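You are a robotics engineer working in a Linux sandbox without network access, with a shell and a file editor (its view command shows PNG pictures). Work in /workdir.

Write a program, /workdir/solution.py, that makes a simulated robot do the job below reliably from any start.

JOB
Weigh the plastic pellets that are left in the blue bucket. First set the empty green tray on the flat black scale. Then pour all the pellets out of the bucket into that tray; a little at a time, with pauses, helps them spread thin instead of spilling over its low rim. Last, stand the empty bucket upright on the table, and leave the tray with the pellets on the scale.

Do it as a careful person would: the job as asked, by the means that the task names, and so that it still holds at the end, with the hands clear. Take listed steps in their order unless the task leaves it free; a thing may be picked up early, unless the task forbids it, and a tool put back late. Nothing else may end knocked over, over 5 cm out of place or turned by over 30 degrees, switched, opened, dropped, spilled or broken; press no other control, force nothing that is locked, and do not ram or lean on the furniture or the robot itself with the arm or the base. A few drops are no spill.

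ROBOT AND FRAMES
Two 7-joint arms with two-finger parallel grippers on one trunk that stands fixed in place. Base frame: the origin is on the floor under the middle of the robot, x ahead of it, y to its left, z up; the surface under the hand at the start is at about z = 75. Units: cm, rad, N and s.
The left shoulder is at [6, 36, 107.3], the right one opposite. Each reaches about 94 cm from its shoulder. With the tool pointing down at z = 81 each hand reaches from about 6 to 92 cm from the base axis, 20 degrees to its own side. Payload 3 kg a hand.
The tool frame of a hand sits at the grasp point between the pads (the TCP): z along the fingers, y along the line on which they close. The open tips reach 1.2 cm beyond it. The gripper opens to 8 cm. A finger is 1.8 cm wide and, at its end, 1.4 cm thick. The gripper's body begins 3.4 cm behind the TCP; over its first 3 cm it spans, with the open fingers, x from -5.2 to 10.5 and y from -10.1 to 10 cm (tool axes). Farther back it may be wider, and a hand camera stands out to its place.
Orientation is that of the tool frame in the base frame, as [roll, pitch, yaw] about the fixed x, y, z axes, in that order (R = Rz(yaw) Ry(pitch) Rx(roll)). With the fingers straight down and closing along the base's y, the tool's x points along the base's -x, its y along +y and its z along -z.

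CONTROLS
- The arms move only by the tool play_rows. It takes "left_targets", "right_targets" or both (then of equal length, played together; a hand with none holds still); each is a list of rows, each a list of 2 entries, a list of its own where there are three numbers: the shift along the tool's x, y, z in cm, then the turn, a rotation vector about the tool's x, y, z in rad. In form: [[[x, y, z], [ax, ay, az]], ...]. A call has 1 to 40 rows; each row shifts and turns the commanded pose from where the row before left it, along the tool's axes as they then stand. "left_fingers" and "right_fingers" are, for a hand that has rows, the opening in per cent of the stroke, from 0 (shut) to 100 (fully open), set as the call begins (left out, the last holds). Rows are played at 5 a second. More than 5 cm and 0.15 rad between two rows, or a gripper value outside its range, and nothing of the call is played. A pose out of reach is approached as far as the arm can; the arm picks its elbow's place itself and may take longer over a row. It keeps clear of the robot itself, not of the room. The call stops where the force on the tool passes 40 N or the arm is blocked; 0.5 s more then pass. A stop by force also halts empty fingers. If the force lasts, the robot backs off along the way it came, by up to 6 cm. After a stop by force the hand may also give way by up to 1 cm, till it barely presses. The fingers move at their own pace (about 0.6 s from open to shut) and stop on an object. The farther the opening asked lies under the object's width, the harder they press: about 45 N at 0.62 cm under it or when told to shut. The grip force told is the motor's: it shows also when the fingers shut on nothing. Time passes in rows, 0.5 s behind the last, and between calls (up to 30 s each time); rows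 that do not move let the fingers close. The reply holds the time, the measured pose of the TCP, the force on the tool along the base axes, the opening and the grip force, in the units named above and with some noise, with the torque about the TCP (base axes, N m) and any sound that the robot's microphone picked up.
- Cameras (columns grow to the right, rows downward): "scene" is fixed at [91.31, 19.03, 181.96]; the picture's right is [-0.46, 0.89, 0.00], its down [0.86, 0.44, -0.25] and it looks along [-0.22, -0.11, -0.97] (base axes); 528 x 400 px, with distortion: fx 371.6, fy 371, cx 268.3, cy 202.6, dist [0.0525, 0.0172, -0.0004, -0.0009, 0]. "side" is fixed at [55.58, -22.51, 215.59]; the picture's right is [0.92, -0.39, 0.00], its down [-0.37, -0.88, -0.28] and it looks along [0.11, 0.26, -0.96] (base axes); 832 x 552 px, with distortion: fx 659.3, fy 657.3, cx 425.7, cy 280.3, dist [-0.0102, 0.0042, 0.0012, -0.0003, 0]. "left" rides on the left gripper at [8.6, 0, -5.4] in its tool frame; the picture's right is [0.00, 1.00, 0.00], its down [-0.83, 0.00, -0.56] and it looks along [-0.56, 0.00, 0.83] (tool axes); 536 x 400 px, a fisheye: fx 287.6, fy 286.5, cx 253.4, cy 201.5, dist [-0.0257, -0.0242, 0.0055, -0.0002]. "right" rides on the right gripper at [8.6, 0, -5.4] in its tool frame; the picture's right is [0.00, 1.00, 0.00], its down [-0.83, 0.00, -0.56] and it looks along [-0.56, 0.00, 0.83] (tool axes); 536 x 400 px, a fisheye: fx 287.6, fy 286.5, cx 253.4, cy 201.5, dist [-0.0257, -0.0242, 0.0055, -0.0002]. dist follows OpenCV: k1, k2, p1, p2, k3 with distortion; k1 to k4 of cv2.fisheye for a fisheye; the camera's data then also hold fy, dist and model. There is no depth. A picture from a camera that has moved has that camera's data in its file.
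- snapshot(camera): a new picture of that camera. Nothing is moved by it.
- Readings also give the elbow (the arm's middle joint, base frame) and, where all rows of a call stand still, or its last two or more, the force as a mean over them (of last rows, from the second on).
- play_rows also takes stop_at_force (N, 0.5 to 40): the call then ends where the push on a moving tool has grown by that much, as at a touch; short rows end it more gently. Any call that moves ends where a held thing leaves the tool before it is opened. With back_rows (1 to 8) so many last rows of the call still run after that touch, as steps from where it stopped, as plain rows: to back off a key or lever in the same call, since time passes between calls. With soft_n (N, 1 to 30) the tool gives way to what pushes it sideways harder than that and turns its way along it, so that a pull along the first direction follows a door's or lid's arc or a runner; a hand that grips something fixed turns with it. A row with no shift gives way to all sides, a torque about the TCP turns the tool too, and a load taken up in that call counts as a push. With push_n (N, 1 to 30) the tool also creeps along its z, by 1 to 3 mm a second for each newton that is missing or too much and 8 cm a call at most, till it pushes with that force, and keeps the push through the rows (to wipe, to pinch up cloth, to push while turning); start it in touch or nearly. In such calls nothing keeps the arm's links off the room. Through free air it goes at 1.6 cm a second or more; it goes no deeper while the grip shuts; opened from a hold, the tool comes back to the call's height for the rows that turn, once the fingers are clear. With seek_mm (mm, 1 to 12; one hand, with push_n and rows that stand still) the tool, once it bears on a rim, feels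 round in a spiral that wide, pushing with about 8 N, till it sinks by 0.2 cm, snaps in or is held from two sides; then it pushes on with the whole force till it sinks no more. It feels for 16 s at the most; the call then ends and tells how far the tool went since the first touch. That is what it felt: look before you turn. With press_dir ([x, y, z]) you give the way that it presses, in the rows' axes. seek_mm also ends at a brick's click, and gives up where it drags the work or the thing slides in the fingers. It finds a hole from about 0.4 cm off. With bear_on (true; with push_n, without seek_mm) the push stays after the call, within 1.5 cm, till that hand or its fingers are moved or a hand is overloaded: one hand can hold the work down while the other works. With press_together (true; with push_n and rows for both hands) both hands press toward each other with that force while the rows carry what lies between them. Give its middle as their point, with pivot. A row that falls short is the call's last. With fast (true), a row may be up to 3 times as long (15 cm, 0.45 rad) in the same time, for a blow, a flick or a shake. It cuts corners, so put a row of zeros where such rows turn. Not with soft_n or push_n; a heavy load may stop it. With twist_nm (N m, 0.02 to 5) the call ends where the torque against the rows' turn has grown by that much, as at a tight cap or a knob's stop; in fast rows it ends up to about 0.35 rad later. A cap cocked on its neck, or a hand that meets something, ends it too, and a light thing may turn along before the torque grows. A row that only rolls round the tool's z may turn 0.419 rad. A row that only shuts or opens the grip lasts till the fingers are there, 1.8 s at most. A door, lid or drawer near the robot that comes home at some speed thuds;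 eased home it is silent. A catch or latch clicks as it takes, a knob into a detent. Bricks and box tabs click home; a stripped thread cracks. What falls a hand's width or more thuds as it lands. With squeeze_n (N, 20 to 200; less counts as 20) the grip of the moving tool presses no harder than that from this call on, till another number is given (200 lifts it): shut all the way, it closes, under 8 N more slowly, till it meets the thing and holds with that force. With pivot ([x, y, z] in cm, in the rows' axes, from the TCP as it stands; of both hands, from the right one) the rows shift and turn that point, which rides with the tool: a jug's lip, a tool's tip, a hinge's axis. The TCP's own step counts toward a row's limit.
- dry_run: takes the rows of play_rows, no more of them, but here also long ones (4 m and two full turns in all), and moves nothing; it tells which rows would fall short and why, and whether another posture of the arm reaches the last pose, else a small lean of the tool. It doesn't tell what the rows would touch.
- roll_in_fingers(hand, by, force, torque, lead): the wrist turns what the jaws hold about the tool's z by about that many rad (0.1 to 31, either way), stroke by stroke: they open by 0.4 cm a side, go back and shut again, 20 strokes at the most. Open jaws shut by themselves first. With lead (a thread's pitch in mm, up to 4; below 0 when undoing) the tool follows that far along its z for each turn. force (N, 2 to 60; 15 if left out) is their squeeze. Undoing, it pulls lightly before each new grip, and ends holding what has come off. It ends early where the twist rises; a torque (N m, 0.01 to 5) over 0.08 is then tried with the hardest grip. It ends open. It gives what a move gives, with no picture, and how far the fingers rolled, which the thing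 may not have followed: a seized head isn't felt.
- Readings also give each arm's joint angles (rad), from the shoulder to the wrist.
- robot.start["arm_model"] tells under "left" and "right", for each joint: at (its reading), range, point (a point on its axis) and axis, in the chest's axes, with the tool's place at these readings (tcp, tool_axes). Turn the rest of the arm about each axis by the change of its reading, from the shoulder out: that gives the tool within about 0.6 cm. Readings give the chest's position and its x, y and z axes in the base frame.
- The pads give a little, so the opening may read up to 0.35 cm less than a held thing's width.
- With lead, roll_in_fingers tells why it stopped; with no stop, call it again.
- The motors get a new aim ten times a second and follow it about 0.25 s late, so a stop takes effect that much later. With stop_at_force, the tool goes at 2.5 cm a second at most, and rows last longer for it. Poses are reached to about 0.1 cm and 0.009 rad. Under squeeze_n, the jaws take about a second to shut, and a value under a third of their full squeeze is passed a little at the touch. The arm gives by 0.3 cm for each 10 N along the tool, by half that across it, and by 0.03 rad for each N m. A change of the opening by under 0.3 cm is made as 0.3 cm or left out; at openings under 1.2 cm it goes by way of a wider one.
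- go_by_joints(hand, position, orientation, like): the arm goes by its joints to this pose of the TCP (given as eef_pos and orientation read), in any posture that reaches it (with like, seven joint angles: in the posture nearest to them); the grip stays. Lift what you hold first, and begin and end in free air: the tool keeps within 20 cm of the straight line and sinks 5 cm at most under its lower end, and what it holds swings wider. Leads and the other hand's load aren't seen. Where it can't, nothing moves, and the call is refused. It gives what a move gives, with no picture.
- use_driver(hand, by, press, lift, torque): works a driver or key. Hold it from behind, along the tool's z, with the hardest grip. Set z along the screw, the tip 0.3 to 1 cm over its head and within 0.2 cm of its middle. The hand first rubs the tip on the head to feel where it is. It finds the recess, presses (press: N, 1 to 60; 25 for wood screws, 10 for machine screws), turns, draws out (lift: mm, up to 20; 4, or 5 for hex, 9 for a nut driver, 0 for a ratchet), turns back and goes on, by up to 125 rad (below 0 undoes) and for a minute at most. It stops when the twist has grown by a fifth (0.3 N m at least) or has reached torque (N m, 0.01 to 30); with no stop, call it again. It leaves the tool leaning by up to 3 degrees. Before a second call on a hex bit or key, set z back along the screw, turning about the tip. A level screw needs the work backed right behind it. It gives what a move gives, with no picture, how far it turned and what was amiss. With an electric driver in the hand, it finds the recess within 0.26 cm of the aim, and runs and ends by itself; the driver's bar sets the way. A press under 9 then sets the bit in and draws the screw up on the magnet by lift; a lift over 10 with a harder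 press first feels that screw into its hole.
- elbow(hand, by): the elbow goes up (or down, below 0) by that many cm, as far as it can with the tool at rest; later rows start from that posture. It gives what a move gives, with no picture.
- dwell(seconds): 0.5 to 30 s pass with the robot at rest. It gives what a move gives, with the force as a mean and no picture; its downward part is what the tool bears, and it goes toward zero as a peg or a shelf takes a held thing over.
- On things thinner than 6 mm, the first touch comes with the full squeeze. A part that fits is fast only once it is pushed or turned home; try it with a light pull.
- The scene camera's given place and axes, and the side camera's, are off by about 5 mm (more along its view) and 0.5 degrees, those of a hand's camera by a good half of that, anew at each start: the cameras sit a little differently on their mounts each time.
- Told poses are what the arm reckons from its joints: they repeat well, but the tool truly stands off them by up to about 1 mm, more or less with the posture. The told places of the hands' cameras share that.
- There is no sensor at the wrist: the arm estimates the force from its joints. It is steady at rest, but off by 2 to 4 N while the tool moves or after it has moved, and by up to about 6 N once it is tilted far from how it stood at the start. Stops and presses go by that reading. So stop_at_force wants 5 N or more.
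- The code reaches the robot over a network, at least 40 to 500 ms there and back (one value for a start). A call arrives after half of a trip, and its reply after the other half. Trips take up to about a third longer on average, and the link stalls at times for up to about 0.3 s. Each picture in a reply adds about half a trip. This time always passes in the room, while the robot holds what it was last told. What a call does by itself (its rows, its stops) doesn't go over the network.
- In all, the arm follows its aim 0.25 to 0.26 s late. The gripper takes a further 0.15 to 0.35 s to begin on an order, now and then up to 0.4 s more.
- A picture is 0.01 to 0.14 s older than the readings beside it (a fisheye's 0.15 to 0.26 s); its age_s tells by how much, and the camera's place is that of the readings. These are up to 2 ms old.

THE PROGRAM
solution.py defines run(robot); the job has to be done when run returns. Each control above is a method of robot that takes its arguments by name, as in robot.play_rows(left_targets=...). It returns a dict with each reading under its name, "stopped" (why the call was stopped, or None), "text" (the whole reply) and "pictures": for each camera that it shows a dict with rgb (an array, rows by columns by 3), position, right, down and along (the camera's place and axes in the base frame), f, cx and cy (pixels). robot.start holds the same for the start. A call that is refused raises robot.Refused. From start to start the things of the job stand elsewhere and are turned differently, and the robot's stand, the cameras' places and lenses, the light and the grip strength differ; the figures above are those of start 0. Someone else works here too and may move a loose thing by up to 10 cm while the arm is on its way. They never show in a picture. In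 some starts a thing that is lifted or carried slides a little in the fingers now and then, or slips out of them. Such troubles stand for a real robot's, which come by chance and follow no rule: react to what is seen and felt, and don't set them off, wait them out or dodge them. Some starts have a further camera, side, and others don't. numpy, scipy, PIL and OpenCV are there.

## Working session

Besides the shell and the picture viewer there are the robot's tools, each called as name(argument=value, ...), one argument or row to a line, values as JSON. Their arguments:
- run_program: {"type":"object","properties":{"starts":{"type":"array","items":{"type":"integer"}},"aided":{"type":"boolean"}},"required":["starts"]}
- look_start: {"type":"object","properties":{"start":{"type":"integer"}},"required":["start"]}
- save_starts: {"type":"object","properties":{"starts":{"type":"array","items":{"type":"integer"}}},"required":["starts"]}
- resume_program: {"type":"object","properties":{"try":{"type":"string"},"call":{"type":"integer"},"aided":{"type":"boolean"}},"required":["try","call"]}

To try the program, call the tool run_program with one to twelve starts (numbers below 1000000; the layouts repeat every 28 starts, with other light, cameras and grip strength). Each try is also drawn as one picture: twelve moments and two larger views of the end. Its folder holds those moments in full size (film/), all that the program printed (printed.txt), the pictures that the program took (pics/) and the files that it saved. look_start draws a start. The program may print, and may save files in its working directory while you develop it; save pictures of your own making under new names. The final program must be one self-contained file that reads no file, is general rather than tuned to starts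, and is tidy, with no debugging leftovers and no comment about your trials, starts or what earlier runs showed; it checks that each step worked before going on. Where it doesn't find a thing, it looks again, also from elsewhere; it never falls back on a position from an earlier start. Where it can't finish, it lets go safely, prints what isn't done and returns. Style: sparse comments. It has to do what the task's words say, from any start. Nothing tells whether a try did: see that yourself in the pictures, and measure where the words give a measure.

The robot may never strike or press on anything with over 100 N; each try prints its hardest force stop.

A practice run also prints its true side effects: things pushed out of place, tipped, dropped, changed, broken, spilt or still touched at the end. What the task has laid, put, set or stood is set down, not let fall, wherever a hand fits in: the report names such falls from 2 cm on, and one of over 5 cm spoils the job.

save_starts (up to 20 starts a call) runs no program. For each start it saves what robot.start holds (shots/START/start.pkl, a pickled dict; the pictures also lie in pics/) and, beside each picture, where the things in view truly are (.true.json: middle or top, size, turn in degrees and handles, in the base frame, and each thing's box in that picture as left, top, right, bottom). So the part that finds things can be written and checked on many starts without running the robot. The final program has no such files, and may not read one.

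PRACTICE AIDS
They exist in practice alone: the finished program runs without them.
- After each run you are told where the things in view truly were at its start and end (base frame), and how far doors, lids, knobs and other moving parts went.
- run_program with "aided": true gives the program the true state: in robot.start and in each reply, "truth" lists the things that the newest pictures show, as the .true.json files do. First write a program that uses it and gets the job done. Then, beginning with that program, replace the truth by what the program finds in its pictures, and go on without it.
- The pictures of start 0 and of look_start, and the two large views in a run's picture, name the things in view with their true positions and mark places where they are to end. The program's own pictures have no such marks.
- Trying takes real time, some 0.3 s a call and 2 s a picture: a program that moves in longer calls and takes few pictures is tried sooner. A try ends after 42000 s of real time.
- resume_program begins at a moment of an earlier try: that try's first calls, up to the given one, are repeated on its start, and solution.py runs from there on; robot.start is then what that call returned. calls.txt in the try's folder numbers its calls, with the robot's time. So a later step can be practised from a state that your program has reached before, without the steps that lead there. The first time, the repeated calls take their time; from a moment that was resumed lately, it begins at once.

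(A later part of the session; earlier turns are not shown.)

View /workdir/v/a.png

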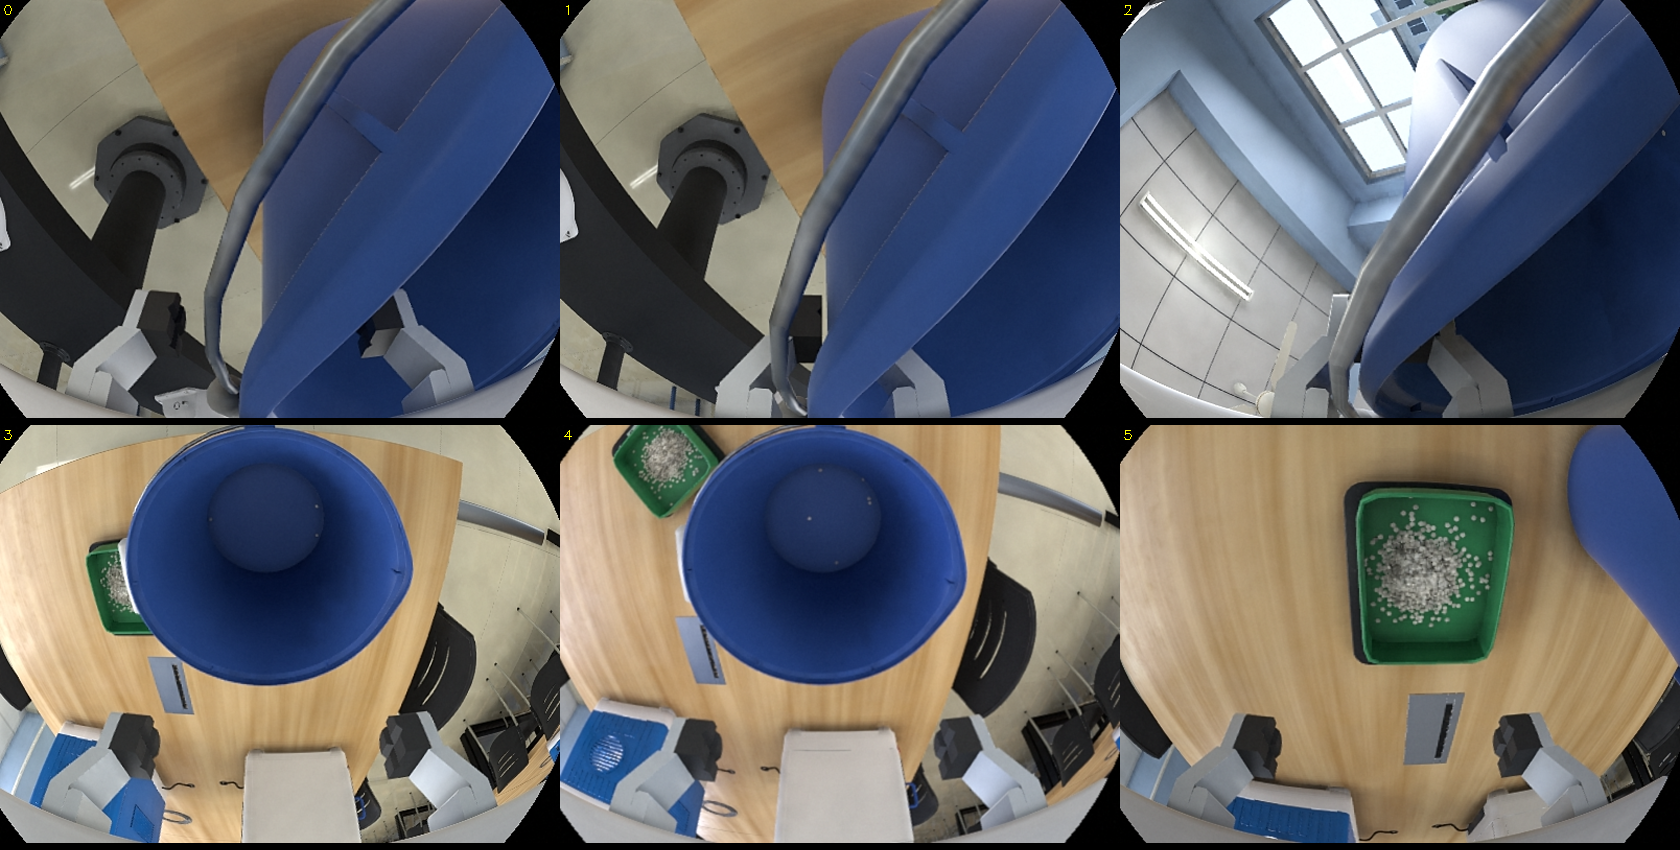

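```bash
cd /workdir && cat build.sh && wc -l src/*.py && cat src/a_head.py src/b_see.py
```

```text
#!/bin/bash
cd /workdir; cat src/a_head.py src/b_see.py src/c_arm.py src/d_rig.py src/e_job.py > sol.py
if [ "$1" = final ]; then cp sol.py solution.py; else cat sol.py dev/wrap.py > solution.py; fi
python3 -c "import ast;ast.parse(open('solution.py').read())"
   87 src/a_head.py
  297 src/b_see.py
   71 src/c_arm.py
  119 src/d_rig.py
  427 src/e_job.py
 1001 total
"""Set the green tray on the scale, pour the bucket's pellets into it, stand the bucket back.

Lengths are in cm, angles in rad, poses are 4 x 4 matrices in the robot's base frame.
"""
import itertools

import cv2
import numpy as np
from numpy.linalg import inv, norm
from scipy.optimize import least_squares
from scipy.spatial import ConvexHull
from scipy.spatial.transform import Rotation

DEG = np.pi / 180
TABLE = 75.0
SCALE_HEIGHT, TRAY_HEIGHT, BUCKET_HEIGHT = 1.8, 4.0, 26.3
FOOT_RADIUS, RIM_RADIUS, SPOUT_RADIUS = 10.2, 14.0, 15.0
BAIL_RADIUS, BAIL_HEIGHT = 14.6, 23.7


class Trouble(Exception):
    """A step did not work out."""


# ---------------------------------------------------------------- geometry

def shift(x=0.0, y=0.0, z=0.0):
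    pose = np.eye(4)
    pose[:3, 3] = x, y, z
    return pose


def turn(x=0.0, y=0.0, z=0.0):
    pose = np.eye(4)
    pose[:3, :3] = Rotation.from_rotvec([x, y, z]).as_matrix()
    return pose


def apply(pose, points):
    return np.asarray(points, float) @ pose[:3, :3].T + pose[:3, 3]


def yaw_of(pose):
    return np.arctan2(pose[1, 0], pose[0, 0])


def wrap(angle):
    return (angle + np.pi) % (2 * np.pi) - np.pi


def rotvec(a, b):
    return Rotation.from_matrix(a[:3, :3].T @ b[:3, :3]).as_rotvec()


def apart(a, b):
    return norm(a[:3, 3] - b[:3, 3]), norm(rotvec(a, b))


def near(a, b, distance, angle):
    gap, twist = apart(a, b)
    return gap < distance and twist < angle


def at_height(pose, z):
    return shift(z=z - pose[2, 3]) @ pose


def between(a, b, share):
    return shift(*(b[:3, 3] - a[:3, 3]) * share) @ a @ turn(*rotvec(a, b) * share)


def swing(a, b, long_way=False, count=10):
    """Poses from a to b, turning about the vertical the short or the long way round."""
    _, _, z, w = Rotation.from_matrix(b[:3, :3] @ a[:3, :3].T).as_quat()
    angle = wrap(2 * np.arctan2(z, w))
    if long_way:
        angle -= np.copysign(2 * np.pi, angle)

    def spun(pose, by):
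        return shift(*pose[:3, 3]) @ turn(z=by) @ shift(*-pose[:3, 3]) @ pose

    b = spun(b, -angle)
    return [spun(between(a, b, share), angle * share) for share in np.linspace(0, 1, count + 1)[1:]]


DOWN = turn(y=np.pi)


# ---------------------------------------------------------------- seeing

class View:
    """A picture with its camera model and colour masks."""

    def __init__(self, picture):
        self.eye = np.array(picture["position"], float)
        self.axes = np.array([picture["right"], picture["down"], picture["along"]], float)
        self.lens = np.array([[picture["f"], 0, picture["cx"]],
                              [0, picture.get("fy", picture["f"]), picture["cy"]], [0, 0, 1]], float)
        self.fisheye = picture.get("model") == "fisheye"
        self.dist = np.array(picture.get("dist", np.zeros(5)), float)
        self.rgb = cv2.GaussianBlur(np.asarray(picture["rgb"], np.float32), (0, 0), 0.7)
        red, green, blue = self.rgb.transpose(2, 0, 1) + 6
        self.wood = (red > 1.28 * blue) & (red > 1.05 * green)
        self.light = np.median(green[self.wood]) if self.wood.sum() > 500 else 140.0
        self.masks = {"green": (green > 1.22 * red) & (green > 1.12 * blue),
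                      "blue": (blue > 1.3 * green) & (blue > 1.22 * red)}
        self.masks["black"] = ((red < 1.17 * blue) & (green < 0.8 * self.light)
                               & (blue < 1.42 * green) & ~self.masks["green"])

    def pixels(self, points):
        """Where the points show, and whether they lie within the picture."""
        local = (np.reshape(points, (-1, 3)) - self.eye) @ self.axes.T
        ahead = local[:, 2] > (0.5 if self.fisheye else 0.6) * norm(local, axis=1)
        local[~ahead] = 0, 0, 1
        x, y = (local[:, :2] / local[:, 2:]).T
        r2, k = x * x + y * y + 1e-12, self.dist
        if self.fisheye:
            angle = np.arctan(np.sqrt(r2))
            gain = angle * np.polyval([*k[3::-1], 1], angle ** 2) / np.sqrt(r2)
            x, y = x * gain, y * gain
        else:
            gain = np.polyval([k[4], k[1], k[0], 1], r2) + 2 * (k[2] * y + k[3] * x)
            x, y = x * gain + k[3] * r2, y * gain + k[2] * r2
        spots = np.c_[x, y] * np.diag(self.lens)[:2] + self.lens[:2, 2]
        size = np.array(self.rgb.shape[1::-1]) - 1
        return np.clip(spots, 0, size), ahead & np.all((spots >= 0) & (spots <= size), 1)

    def sample(self, image, points):
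        spots, inside = self.pixels(points)
        columns, rows = np.rint(spots).astype(int).T
        return image[rows, columns], inside

    def rays(self, spots):
        undistort = cv2.fisheye.undistortPoints if self.fisheye else cv2.undistortPoints
        flat = undistort(np.array(spots, float).reshape(-1, 1, 2), self.lens, self.dist).reshape(-1, 2)
        rays = np.c_[flat, np.ones(len(flat))] @ self.axes
        return rays / norm(rays, axis=1, keepdims=True)

    def patch(self, colour, points):
        """The filled areas of a colour that cover a fair share of the points."""
        mask = cv2.morphologyEx(self.masks[colour].astype(np.uint8), cv2.MORPH_OPEN, np.ones((3, 3), np.uint8))
        count, labels = cv2.connectedComponents(mask)
        hit, inside = self.sample(labels, points)
        votes = np.bincount(hit[inside], minlength=count)
        votes[0] = 0
        mask = (votes > 0.03 * inside.sum())[labels].astype(np.uint8)
        outlines, _ = cv2.findContours(mask, cv2.RETR_EXTERNAL, cv2.CHAIN_APPROX_NONE)
        return cv2.drawContours(mask, outlines, -1, 1, -1)

    def border(self, mask, on_wood, most=220):
        """Rays through the border of a mask, each moved onto the strongest change of colour."""
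        outlines, _ = cv2.findContours(mask, cv2.RETR_EXTERNAL, cv2.CHAIN_APPROX_NONE)
        if not outlines:
            return np.zeros((0, 3))
        spots = np.vstack(outlines)[:, 0].astype(float)
        along = np.vstack([np.roll(line, -3, 0) - np.roll(line, 3, 0) for line in outlines])[:, 0]
        keep = np.all((spots > 4) & (spots < np.array(mask.shape[::-1]) - 5), 1) & along.any(1)
        if self.fisheye:
            keep &= norm(spots - self.lens[:2, 2], axis=1) < 0.95 * self.lens[0, 0]
        if on_wood:
            keep &= cv2.dilate(self.wood.astype(np.uint8), np.ones((7, 7), np.uint8))[tuple(spots.astype(int).T[::-1])] > 0
        keep = np.flatnonzero(keep)[::1 + keep.sum() // most]
        if len(keep) < 20:
            return np.zeros((0, 3))
        outward = along[keep, ::-1] * [-1, 1] / norm(along[keep], axis=1, keepdims=True)
        steps = np.arange(-2, 4.1, 0.5)
        probe = (spots[keep, None] + steps[:, None] * outward[:, None]).astype(np.float32)
        change = norm(np.diff(cv2.remap(self.rgb, probe, None, cv2.INTER_LINEAR), axis=1), axis=2) ** 3 + 1e-6
        offset = change @ (steps[:-1] + 0.25) / change.sum(1)
        return self.rays(spots[keep] + offset[:, None] * outward)


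class Hull:
    """A convex piece of a thing."""

    def __init__(self, corners):
        hull = ConvexHull(corners)
        self.corners, self.planes = corners, hull.equations
        self.edges = np.array([(face, other, *np.delete(hull.simplices[face], k))
                               for face, others in enumerate(hull.neighbors)
                               for k, other in enumerate(others) if face < other])

    def outside(self, eye, rays):
        """The angle by which each ray passes the piece; below 0 where it hits."""
        front = self.planes @ [*eye, 1] > 0
        ends = self.corners[self.edges[front[self.edges[:, 0]] != front[self.edges[:, 1]], 2:]] - eye
        if not len(ends):
            return -np.ones(len(rays))
        normals = np.cross(ends[:, 0], ends[:, 1])
        normals *= (np.sign(normals @ (eye - self.corners.mean(0))) / (norm(normals, axis=1) + 1e-12))[:, None]
        return (rays @ normals.T).max(1)


class Shape:
    """A thing as convex pieces, in a frame at the middle of its foot."""

    def __init__(self, name, colour, yaws, *pieces):
        self.name, self.colour, self.yaws = name, colour, yaws
        self.hulls = [Hull(np.vstack(piece)) for piece in pieces]
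        self.corners = np.vstack([hull.corners for hull in self.hulls])
        self.height = self.corners[:, 2].max()
        middle = np.array([0, 0, self.height / 2])
        self.core = np.vstack([middle + share * (self.hulls[0].corners - middle) for share in (0.3, 0.55, 0.7, 0.85)])

    def outside(self, pose, eye, rays):
        eye, rays = (eye - pose[:3, 3]) @ pose[:3, :3], rays @ pose[:3, :3]
        return np.min([hull.outside(eye, rays) for hull in self.hulls], 0)


def ring(radius, z, count=48, x=0.0, y=0.0):
    angles = np.arange(count) * 2 * np.pi / count
    return np.c_[x + radius * np.cos(angles), y + radius * np.sin(angles), np.full(count, z)]


def slab(length, width, height, radius, foot=0.0):
    return [ring(radius, z, 12, x * (length / 2 - radius), y * (width / 2 - radius))
            for x, y, z in itertools.product((-1, 1), (-1, 1), (foot, height))]


# The scale's display lies toward its +x, the bucket's spout toward its +y and its bail opposite.
SCALE = Shape("scale", "black", np.arange(4) * np.pi / 4, slab(21.9, 16.9, SCALE_HEIGHT - 0.15, 1.9, 0.4))
TRAY = Shape("tray", "green", np.arange(4) * np.pi / 4, slab(17.7, 13.75, TRAY_HEIGHT, 1.9))
BUCKET = Shape("bucket", "blue", np.arange(18) * np.pi / 9,
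               [ring(FOOT_RADIUS, 0), ring(13.1, 24.5)],
               [ring(radius, z, y=y) for z in (25.0, BUCKET_HEIGHT - 0.1)
                for radius, y in ((RIM_RADIUS, 0), (2.5, SPOUT_RADIUS - 2.5))])


def search(shape, views, around=None):
    """The place on the table, near a given pose, that the views agree on best for a thing; or None."""
    xs, ys = np.arange(15, 118.0), np.arange(-75, 76.0)
    grid = np.stack(np.meshgrid(xs, ys, [0.0], indexing="ij"), -1).reshape(-1, 3)
    radius = np.hypot(*np.mgrid[-20:21, -20:21])

    def mean(image, z, inner, outer):
        values, inside = view.sample(image, grid + [0, 0, TABLE + z])
        kernel = ((radius >= inner) & (radius <= outer)).astype(np.float32)
        return cv2.filter2D((values * inside).astype(np.float32).reshape(len(xs), -1), -1, kernel / kernel.sum())

    score = 0
    for view in views:
        mask = view.masks[shape.colour]
        for z in (0, shape.height):
            level = shape.corners[np.abs(shape.corners[:, 2] - z) < 0.5, :2]
            inner, outer = np.abs(level).max(0).min(), norm(level, axis=1).max()
            score = score + (mean(mask - 1.0 * view.wood, z, 0, inner) - mean(mask, z, outer + 1, outer + 5)) / 2
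    if around is not None:
        score = score * (norm(grid[:, :2] - around[:2, 3], axis=1) < 16).reshape(score.shape)
    score = score[10:-15, 10:-10]
    row, column = np.unravel_index(score.argmax(), score.shape)
    return shift(xs[row + 10], ys[column + 10], TABLE) if score.max() > 0.25 else None


def fit(shape, pose, borders, slack, pivot=(0, 0, 0), widths=(6, 1.2)):
    """Moves a pose within about its slack (three shifts, three turns) till its outline meets the borders.

    Each view may turn a little, as its camera's mount is not known exactly.
    """
    free, slack = np.flatnonzero(slack), np.array(slack)

    def placed(values):
        change = np.zeros(6)
        change[free] = values[:len(free)] * slack[free]
        return pose @ shift(*(change[:3] + pivot)) @ turn(*change[3:]) @ shift(*-np.array(pivot))

    def misses(values):
        guess = placed(values)
        for (view, rays), error in zip(borders, values[len(free):].reshape(-1, 3)):
            error = error * (1 if view.fisheye else 2)
            eye = view.eye + 0.3 * error[2] * view.axes[2]
            yield shape.outside(guess, eye, rays + 0.005 * error[:2] @ view.axes[:2]) * view.lens[0, 0]

    def residuals(values, width):
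        return np.concatenate([values] + [0.7 * np.sign(miss) * np.sqrt(np.log1p((miss / width) ** 2))
                                          for miss in misses(values)])

    values = np.zeros(len(free) + 3 * len(borders))
    for width in widths:
        result = least_squares(residuals, values, args=(width,), max_nfev=20, ftol=1e-3, x_scale="jac")
        values = result.x
    return placed(values), result.cost, [np.abs(miss) < 2.5 for miss in misses(values)]


def borders_of(shape, pose, views):
    core = apply(pose, shape.core)
    borders = [(view, view.border(view.patch(shape.colour, core), shape is SCALE)) for view in views]
    return [(view, rays) for view, rays in borders if len(rays)]


def coverage(shape, pose, borders, met):
    """The best share of the way round a thing on which one view's border meets its outline."""
    best = 0.0
    for (view, rays), good in zip(borders, met):
        bare, inside = view.sample(view.wood, apply(pose, shape.core))
        if bare[inside].mean() < 0.1:
            across = np.linalg.svd([apply(pose, [0, 0, shape.height / 2]) - view.eye])[2][1:]
            angles = np.arctan2(*(across @ rays[good].T))
            best = max(best, np.mean(np.histogram(angles, 24, (-np.pi, np.pi))[0] > 1))
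    return best


def locate(shape, views, guess, any_yaw=True):
    """The pose of a standing thing near a guess, and how well its outline was seen (0 to 1)."""
    borders = borders_of(shape, guess, views)
    if not borders:
        return guess, 0.0
    slack = (10, 10, 0, 0, 0, 1)
    if any_yaw:
        guess = fit(shape, guess, borders, slack, widths=(8,))[0]
        guess = min((fit(shape, guess @ turn(z=yaw), borders, slack, widths=(3,)) for yaw in shape.yaws),
                    key=lambda result: result[1])[0]
    pose, _, met = fit(shape, guess, borders, slack, widths=(1.2,) if any_yaw else (6, 1.2))
    return pose, coverage(shape, pose, borders, met)


def mismatch(shape, pose, view):
    """The share of a close view that shows table where a thing should be, or the thing where it should not."""
    spots = np.argwhere(np.ones(view.wood.shape)[::8, ::8])[:, ::-1] * 8
    spots = spots[norm(spots - view.lens[:2, 2], axis=1) < 0.9 * view.lens[0, 0]]
    angle, index = shape.outside(pose, view.eye, view.rays(spots)), tuple(spots.T[::-1])
    shown = view.patch(shape.colour, apply(pose, shape.core))[index] > 0
    return np.mean((angle < -0.08) & view.wood[index] | (angle > 0.08) & shown)


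def scale_gone(pose, views):
    """Whether bare table shows where the scale stood."""
    for view in views:
        length, width = SCALE.corners.max(0)[:2] - 0.8 - 0.018 * norm(view.eye - pose[:3, 3])
        top = apply(pose, list(itertools.product(np.linspace(-length, length, 15), np.linspace(-width, width, 13), [1.2])))
        bare, inside = view.sample(view.wood & (view.patch("green", top) == 0) & (view.patch("blue", top) == 0), top)
        if np.mean(bare & inside) > 0.06:
            return True
    return False


def display_ahead(pose, views):
    """The scale's pose, turned so that the end with the bright display is its +x."""
    spots = np.array([(x, y, SCALE_HEIGHT) for x in (7.8, 8.6, 9.4) for y in np.linspace(-2.6, 2.6, 9)])

    def shine(guess):
        total = 0.0
        for view in views:
            colour, inside = view.sample(view.rgb, apply(guess, spots))
            around = [np.median(view.sample(view.rgb, apply(guess, spots * [1, 0.3, 1] + [0, y, 0]))[0]) for y in (-6, 6)]
            total += np.mean(inside & (colour[:, 1] > colour[:, 0]) & (colour[:, 0] > 1.4 * max(around)))
        return total

    return max((pose, pose @ turn(z=np.pi)), key=shine)


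def bail_in_place(pose, view):
    """Whether the bail's white grip lies opposite the spout."""
    spots = [(x, -BAIL_RADIUS - 0.4, BAIL_HEIGHT + 0.5) for x in np.linspace(-3, 3, 13)]
    colour, inside = view.sample(view.rgb, apply(pose, spots))
    return np.mean(inside & (colour.min(1) > 0.7 * colour.max(1)) & (colour[:, 1] > 0.55 * view.light)) > 0.6


def pellets_in_bucket(pose, view):
    """About how many pellets show on the bucket's floor and on the ledge in its spout."""
    red = view.rgb[..., 0]
    ledge = np.vstack([ring(13.6, 25.6)[9:16], ring(12.2, 23.0)[9:16]])
    count = 0.0
    for area in (ring(FOOT_RADIUS, 0.5), ledge):
        area = apply(pose, area)
        zone = cv2.convexHull(np.rint(view.pixels(area)[0]).astype(np.int32))
        zone = cv2.fillConvexPoly(np.zeros(red.shape, np.uint8), zone, 1) > 0
        plain = red[zone & view.masks["blue"]]
        pale = zone & (red > 0.62 * view.rgb[..., 2]) & (red > (1.4 * np.median(plain) + 8 if len(plain) else 0))
        areas = cv2.connectedComponentsWithStats(pale.astype(np.uint8))[2][1:, cv2.CC_STAT_AREA]
        one = np.pi * (0.3 * view.lens[0, 0] / norm(area.mean(0) - view.eye)) ** 2
        count += np.maximum(1, np.rint(areas[areas > 0.2 * one] / one)).sum()
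    return int(count)


def pellets_in_tray(pose, views):
    """The share of the tray's floor that pellets cover, in the view that is least hidden."""
    floor = apply(pose, [(x, y, 0.5) for x in np.linspace(-6, 6, 25) for y in np.linspace(-5, 5, 21)])
    shares = []
    for view in views:
        green, inside = view.sample(view.masks["green"], floor)
        if inside.all():
            shares.append(1 - green.mean())
    return min(shares, default=0.0)
```

```bash
cd /workdir && cat src/c_arm.py src/d_rig.py
```

```text
# ---------------------------------------------------------------- arm model

class Arm:
    """Kinematics of one arm, for many postures at a time."""

    LINKS = 8  # the balls that cover the arm itself; the others cover the gripper

    def __init__(self, start, hand):
        model = start["arm_model"][hand]
        axes, origin = np.array(start["chest axes"]).T, np.array(start["chest position"])
        self.rest = np.array(model["at"])
        self.low, self.high = np.array(model["range"]).T
        self.points = np.array(model["point"] + [model["tcp"]]) @ axes.T + origin
        self.axes = np.array(model["axis"]) @ axes.T
        self.tool = axes @ np.array(model["tool_axes"]).T
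        self.inward = -1 if hand == "left" else 1

    def forward(self, joints):
        turned = np.tile(np.eye(3), (len(joints), 1, 1))
        points, axes = [np.tile(self.points[0], (len(joints), 1))], []
        for i, axis in enumerate(self.axes):
            axes.append(turned @ axis)
            turned = turned @ Rotation.from_rotvec(np.outer(joints[:, i] - self.rest[i], axis)).as_matrix()
            points.append(points[-1] + turned @ (self.points[i + 1] - self.points[i]))
        return turned @ self.tool, np.stack(points, 1), np.stack(axes, 1)

    def solve(self, joints, goals, rounds=5):
        """Joints near the given ones that reach the goals, and by how far they miss."""
        lever = 30.0
        for _ in range(rounds):
            tool, points, axes = self.forward(joints)
            twist = Rotation.from_matrix(goals[:, :3, :3] @ tool.transpose(0, 2, 1)).as_rotvec()
            error = np.hstack([goals[:, :3, 3] - points[:, 7], lever * twist])
            moves = np.concatenate([np.cross(axes, points[:, 7:] - points[:, :7]), lever * axes], 2)
            for _ in range(2):
                gram = moves.transpose(0, 2, 1) @ moves + np.eye(6)
                step = (moves @ np.linalg.solve(gram, error[..., None]))[..., 0]
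                moves[(joints <= self.low) & (step < 0) | (joints >= self.high) & (step > 0)] = 0
            step /= np.maximum(1, np.abs(step).max(1, keepdims=True) / 0.3)
            joints = np.clip(joints + step, self.low, self.high)
        return joints, norm(error, axis=1)

    def slack(self, joints):
        """How far the joints are from their stops and the elbow from being stretched."""
        stops = np.minimum(joints - self.low, self.high - joints).min(1)
        return np.minimum(stops, joints[:, 3] - 0.55)

    def balls(self, joints):
        """Centres and radii of balls that cover the arm from the elbow to the gripper's body."""
        tool, points, axes = self.forward(joints)
        elbow, wrist, tcp = points[:, 3], points[:, 4], points[:, 7]
        fore = axes[:, 4] * np.sign(np.sum(axes[:, 4] * (elbow - wrist), 1, keepdims=True))
        balls = [(elbow, 8), (wrist + 30 * fore, 6.5), (wrist + 22 * fore, 6), (wrist, 5.5),
                 (wrist + 7 * self.inward * axes[:, 5], 6), (wrist + 7 * self.inward * axes[:, 5] + 12 * fore, 5)]
        for place, radius in [((0, 0, -24.2), 5.2), ((0, 0, -15), 5), ((0, 7.5, -7), 3), ((0, -7.5, -7), 3),
                              ((8.6, 0, -6), 2.5)]:
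            balls.append((tcp + tool @ place, radius))
        return np.stack([centre for centre, _ in balls], 1), np.array([radius for _, radius in balls])

    def follow(self, joints, paths):
        """Joints along each path of tool poses, and its least slack (below 0: out of reach)."""
        paths = np.asarray(paths)
        joints = np.broadcast_to(joints, (len(paths), 7))
        trace, slack = [], np.full(len(paths), np.inf)
        for goals in paths.transpose(1, 0, 2, 3):
            joints, miss = self.solve(joints, goals)
            slack = np.minimum(slack, np.where(miss > 0.3, -0.1 * miss, self.slack(joints)))
            trace.append(joints)
        return np.stack(trace, 1), slack


def bucket_gap(buckets, centres, radii):
    """Gap between balls (..., n, 3) and the bucket with its bail, at poses (..., 4, 4)."""
    local = (centres - buckets[..., None, :3, 3]) @ buckets[..., :3, :3]
    z = local[..., 2]
    radial = norm(local[..., :2], axis=-1) - np.interp(z, [0, 14, 22], [FOOT_RADIUS, 12, BAIL_RADIUS + 1])
    return (np.hypot(np.maximum(radial, 0), np.maximum(np.abs(z - 13.25) - 13.25, 0)) - radii).min(-1)


def scale_gap(scale, points):
    """Level distance of points from the scale."""
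    return norm(np.maximum(np.abs(apply(inv(scale), points)[..., :2]) - SCALE.corners.max(0)[:2], 0), axis=-1)


class Rig:
    """Moves the hands to poses in the base frame and takes pictures."""

    def __init__(self, robot):
        self.robot, self.reading = robot, robot.start
        self.arms = {hand: Arm(robot.start, hand) for hand in ("left", "right")}
        self.aim = {hand: self.pose(hand) for hand in self.arms}
        self.fixed = [name for name in robot.start["pictures"] if name not in self.arms]
        self.views = {name: View(picture) for name, picture in robot.start["pictures"].items()}

    def pose(self, hand):
        pose = shift(*self.reading[hand + "_eef_pos"])
        pose[:3, :3] = Rotation.from_euler("xyz", self.reading[hand + "_orientation"]).as_matrix()
        return pose

    def joints(self, hand):
        return np.array(self.reading[hand + "_joint angles"])

    def width(self, hand):
        return self.reading[hand + "_gripper_width"]

    def wait(self, seconds):
        self.reading, self.views = self.robot.dwell(seconds=seconds), {}

    def look(self, *cameras):
        if not self.views:
            self.wait(0.5)
        for name in cameras:
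            if name not in self.views:
                self.views[name] = View(self.robot.snapshot(camera=name)["pictures"][name])
        return [self.views[name] for name in cameras]

    def play(self, hand, poses, fingers=None, **options):
        """Plays one row for each pose and tells whether the hand got to the last."""
        rows = [[apply(inv(a), b[:3, 3]).tolist(), rotvec(a, b).tolist()] for a, b in zip([self.aim[hand], *poses], poses)]
        if fingers is not None:
            options[hand + "_fingers"] = fingers
        self.reading, self.views = self.robot.play_rows(**{hand + "_targets": rows}, **options), {}
        arrived = not self.reading["stopped"] and near(self.pose(hand), poses[-1], 0.8, 0.07)
        self.aim[hand] = poses[-1] if arrived else self.pose(hand)
        return arrived

    def move(self, hand, way, step=4.0, spin=0.13, **options):
        """Goes through the poses at an even pace (cm and rad a row), easing in and out."""
        way = [self.aim[hand], *way]
        marks = np.cumsum([0] + [max(np.divide(apart(a, b), (step, spin))) + 1e-6 for a, b in zip(way, way[1:])])
        stops = np.linspace(0, marks[-1], int(marks[-1] // 37) + 2)
        for begin, end in zip(stops, stops[1:]):
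            pace = np.convolve(np.ones(int(end - begin) + 1), np.ones(3))
            places = np.interp(begin + (end - begin) * np.cumsum(pace) / pace.sum(), marks, np.arange(len(way)))
            legs = np.minimum(places.astype(int), len(way) - 2)
            if not self.play(hand, [between(way[i], way[i + 1], at - i) for i, at in zip(legs, places)], **options):
                return False
        return True

    def fingers(self, hand, opening):
        self.play(hand, [self.aim[hand]], fingers=opening)
        self.wait(0.5)
        return self.width(hand)

    def rate(self, hand, paths, bucket=None, count=None):
        """A margin for each path, above 0 where it is in reach and clear; and the balls along it.

        Only the first count balls are kept off the bucket, for a hand that holds it.
        """
        trace, margin = self.arms[hand].follow(self.joints(hand), paths)
        centres, radii = self.arms[hand].balls(trace.reshape(-1, 7))
        centres = centres.reshape(*trace.shape[:2], -1, 3)
        links = slice(Arm.LINKS)
        margin = np.minimum(margin, 0.1 * ((centres[..., links, 2] - radii[links]).min((1, 2)) - TABLE - 1))
        if bucket is not None:
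            gaps = bucket_gap(np.asarray(bucket), centres[..., :count, :], radii[:count])
            margin = np.minimum(margin, 0.1 * (gaps.min(1) - 1))
        return margin, centres, radii

    def route(self, hand, goals, bucket):
        """A way through free air to the first of the goals that is well in reach, or None."""
        here, high = self.aim[hand], TABLE + BUCKET_HEIGHT + 7
        paths, costs = [], []
        for (rank, goal), long_way, over in itertools.product(enumerate(goals), (False, True), (False, True)):
            z = max(here[2, 3], goal[2, 3], over * high)
            first = at_height(here, z if over else max(here[2, 3], min(z, high)))
            paths.append([first, *swing(first, at_height(goal, z if over else goal[2, 3]), long_way, 14), goal])
            costs.append(0.1 * rank / len(goals) + 0.05 * long_way + 0.03 * over)
        margin = self.rate(hand, paths, bucket)[0]
        best = np.argmax(np.minimum(margin, 0.2) - costs - (margin < 0))
        return paths[best] if margin[best] > -0.05 else None

    def travel(self, hand, goals, bucket=None, fingers=None):
        """Takes an empty hand to one of the goals, by way of its first posture if need be."""
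        for _ in range(2):
            way = self.route(hand, goals, bucket)
            if way and self.move(hand, way, fingers=fingers):
                return
            self.move(hand, [at_height(self.aim[hand], max(self.aim[hand][2, 3], TABLE + BUCKET_HEIGHT + 14))])
            self.unwind(hand)
        raise Trouble(f"the {hand} hand found no way to its goal")

    def unwind(self, hand):
        """Brings an empty hand back to its first posture, high over the table."""
        arm = self.arms[hand]
        self.reading = self.robot.go_by_joints(hand=hand, position=[55, -28 * arm.inward, 120],
                                               orientation=[np.pi, 0, np.pi], like=arm.rest.tolist())
        self.aim[hand], self.views = self.pose(hand), {}
```

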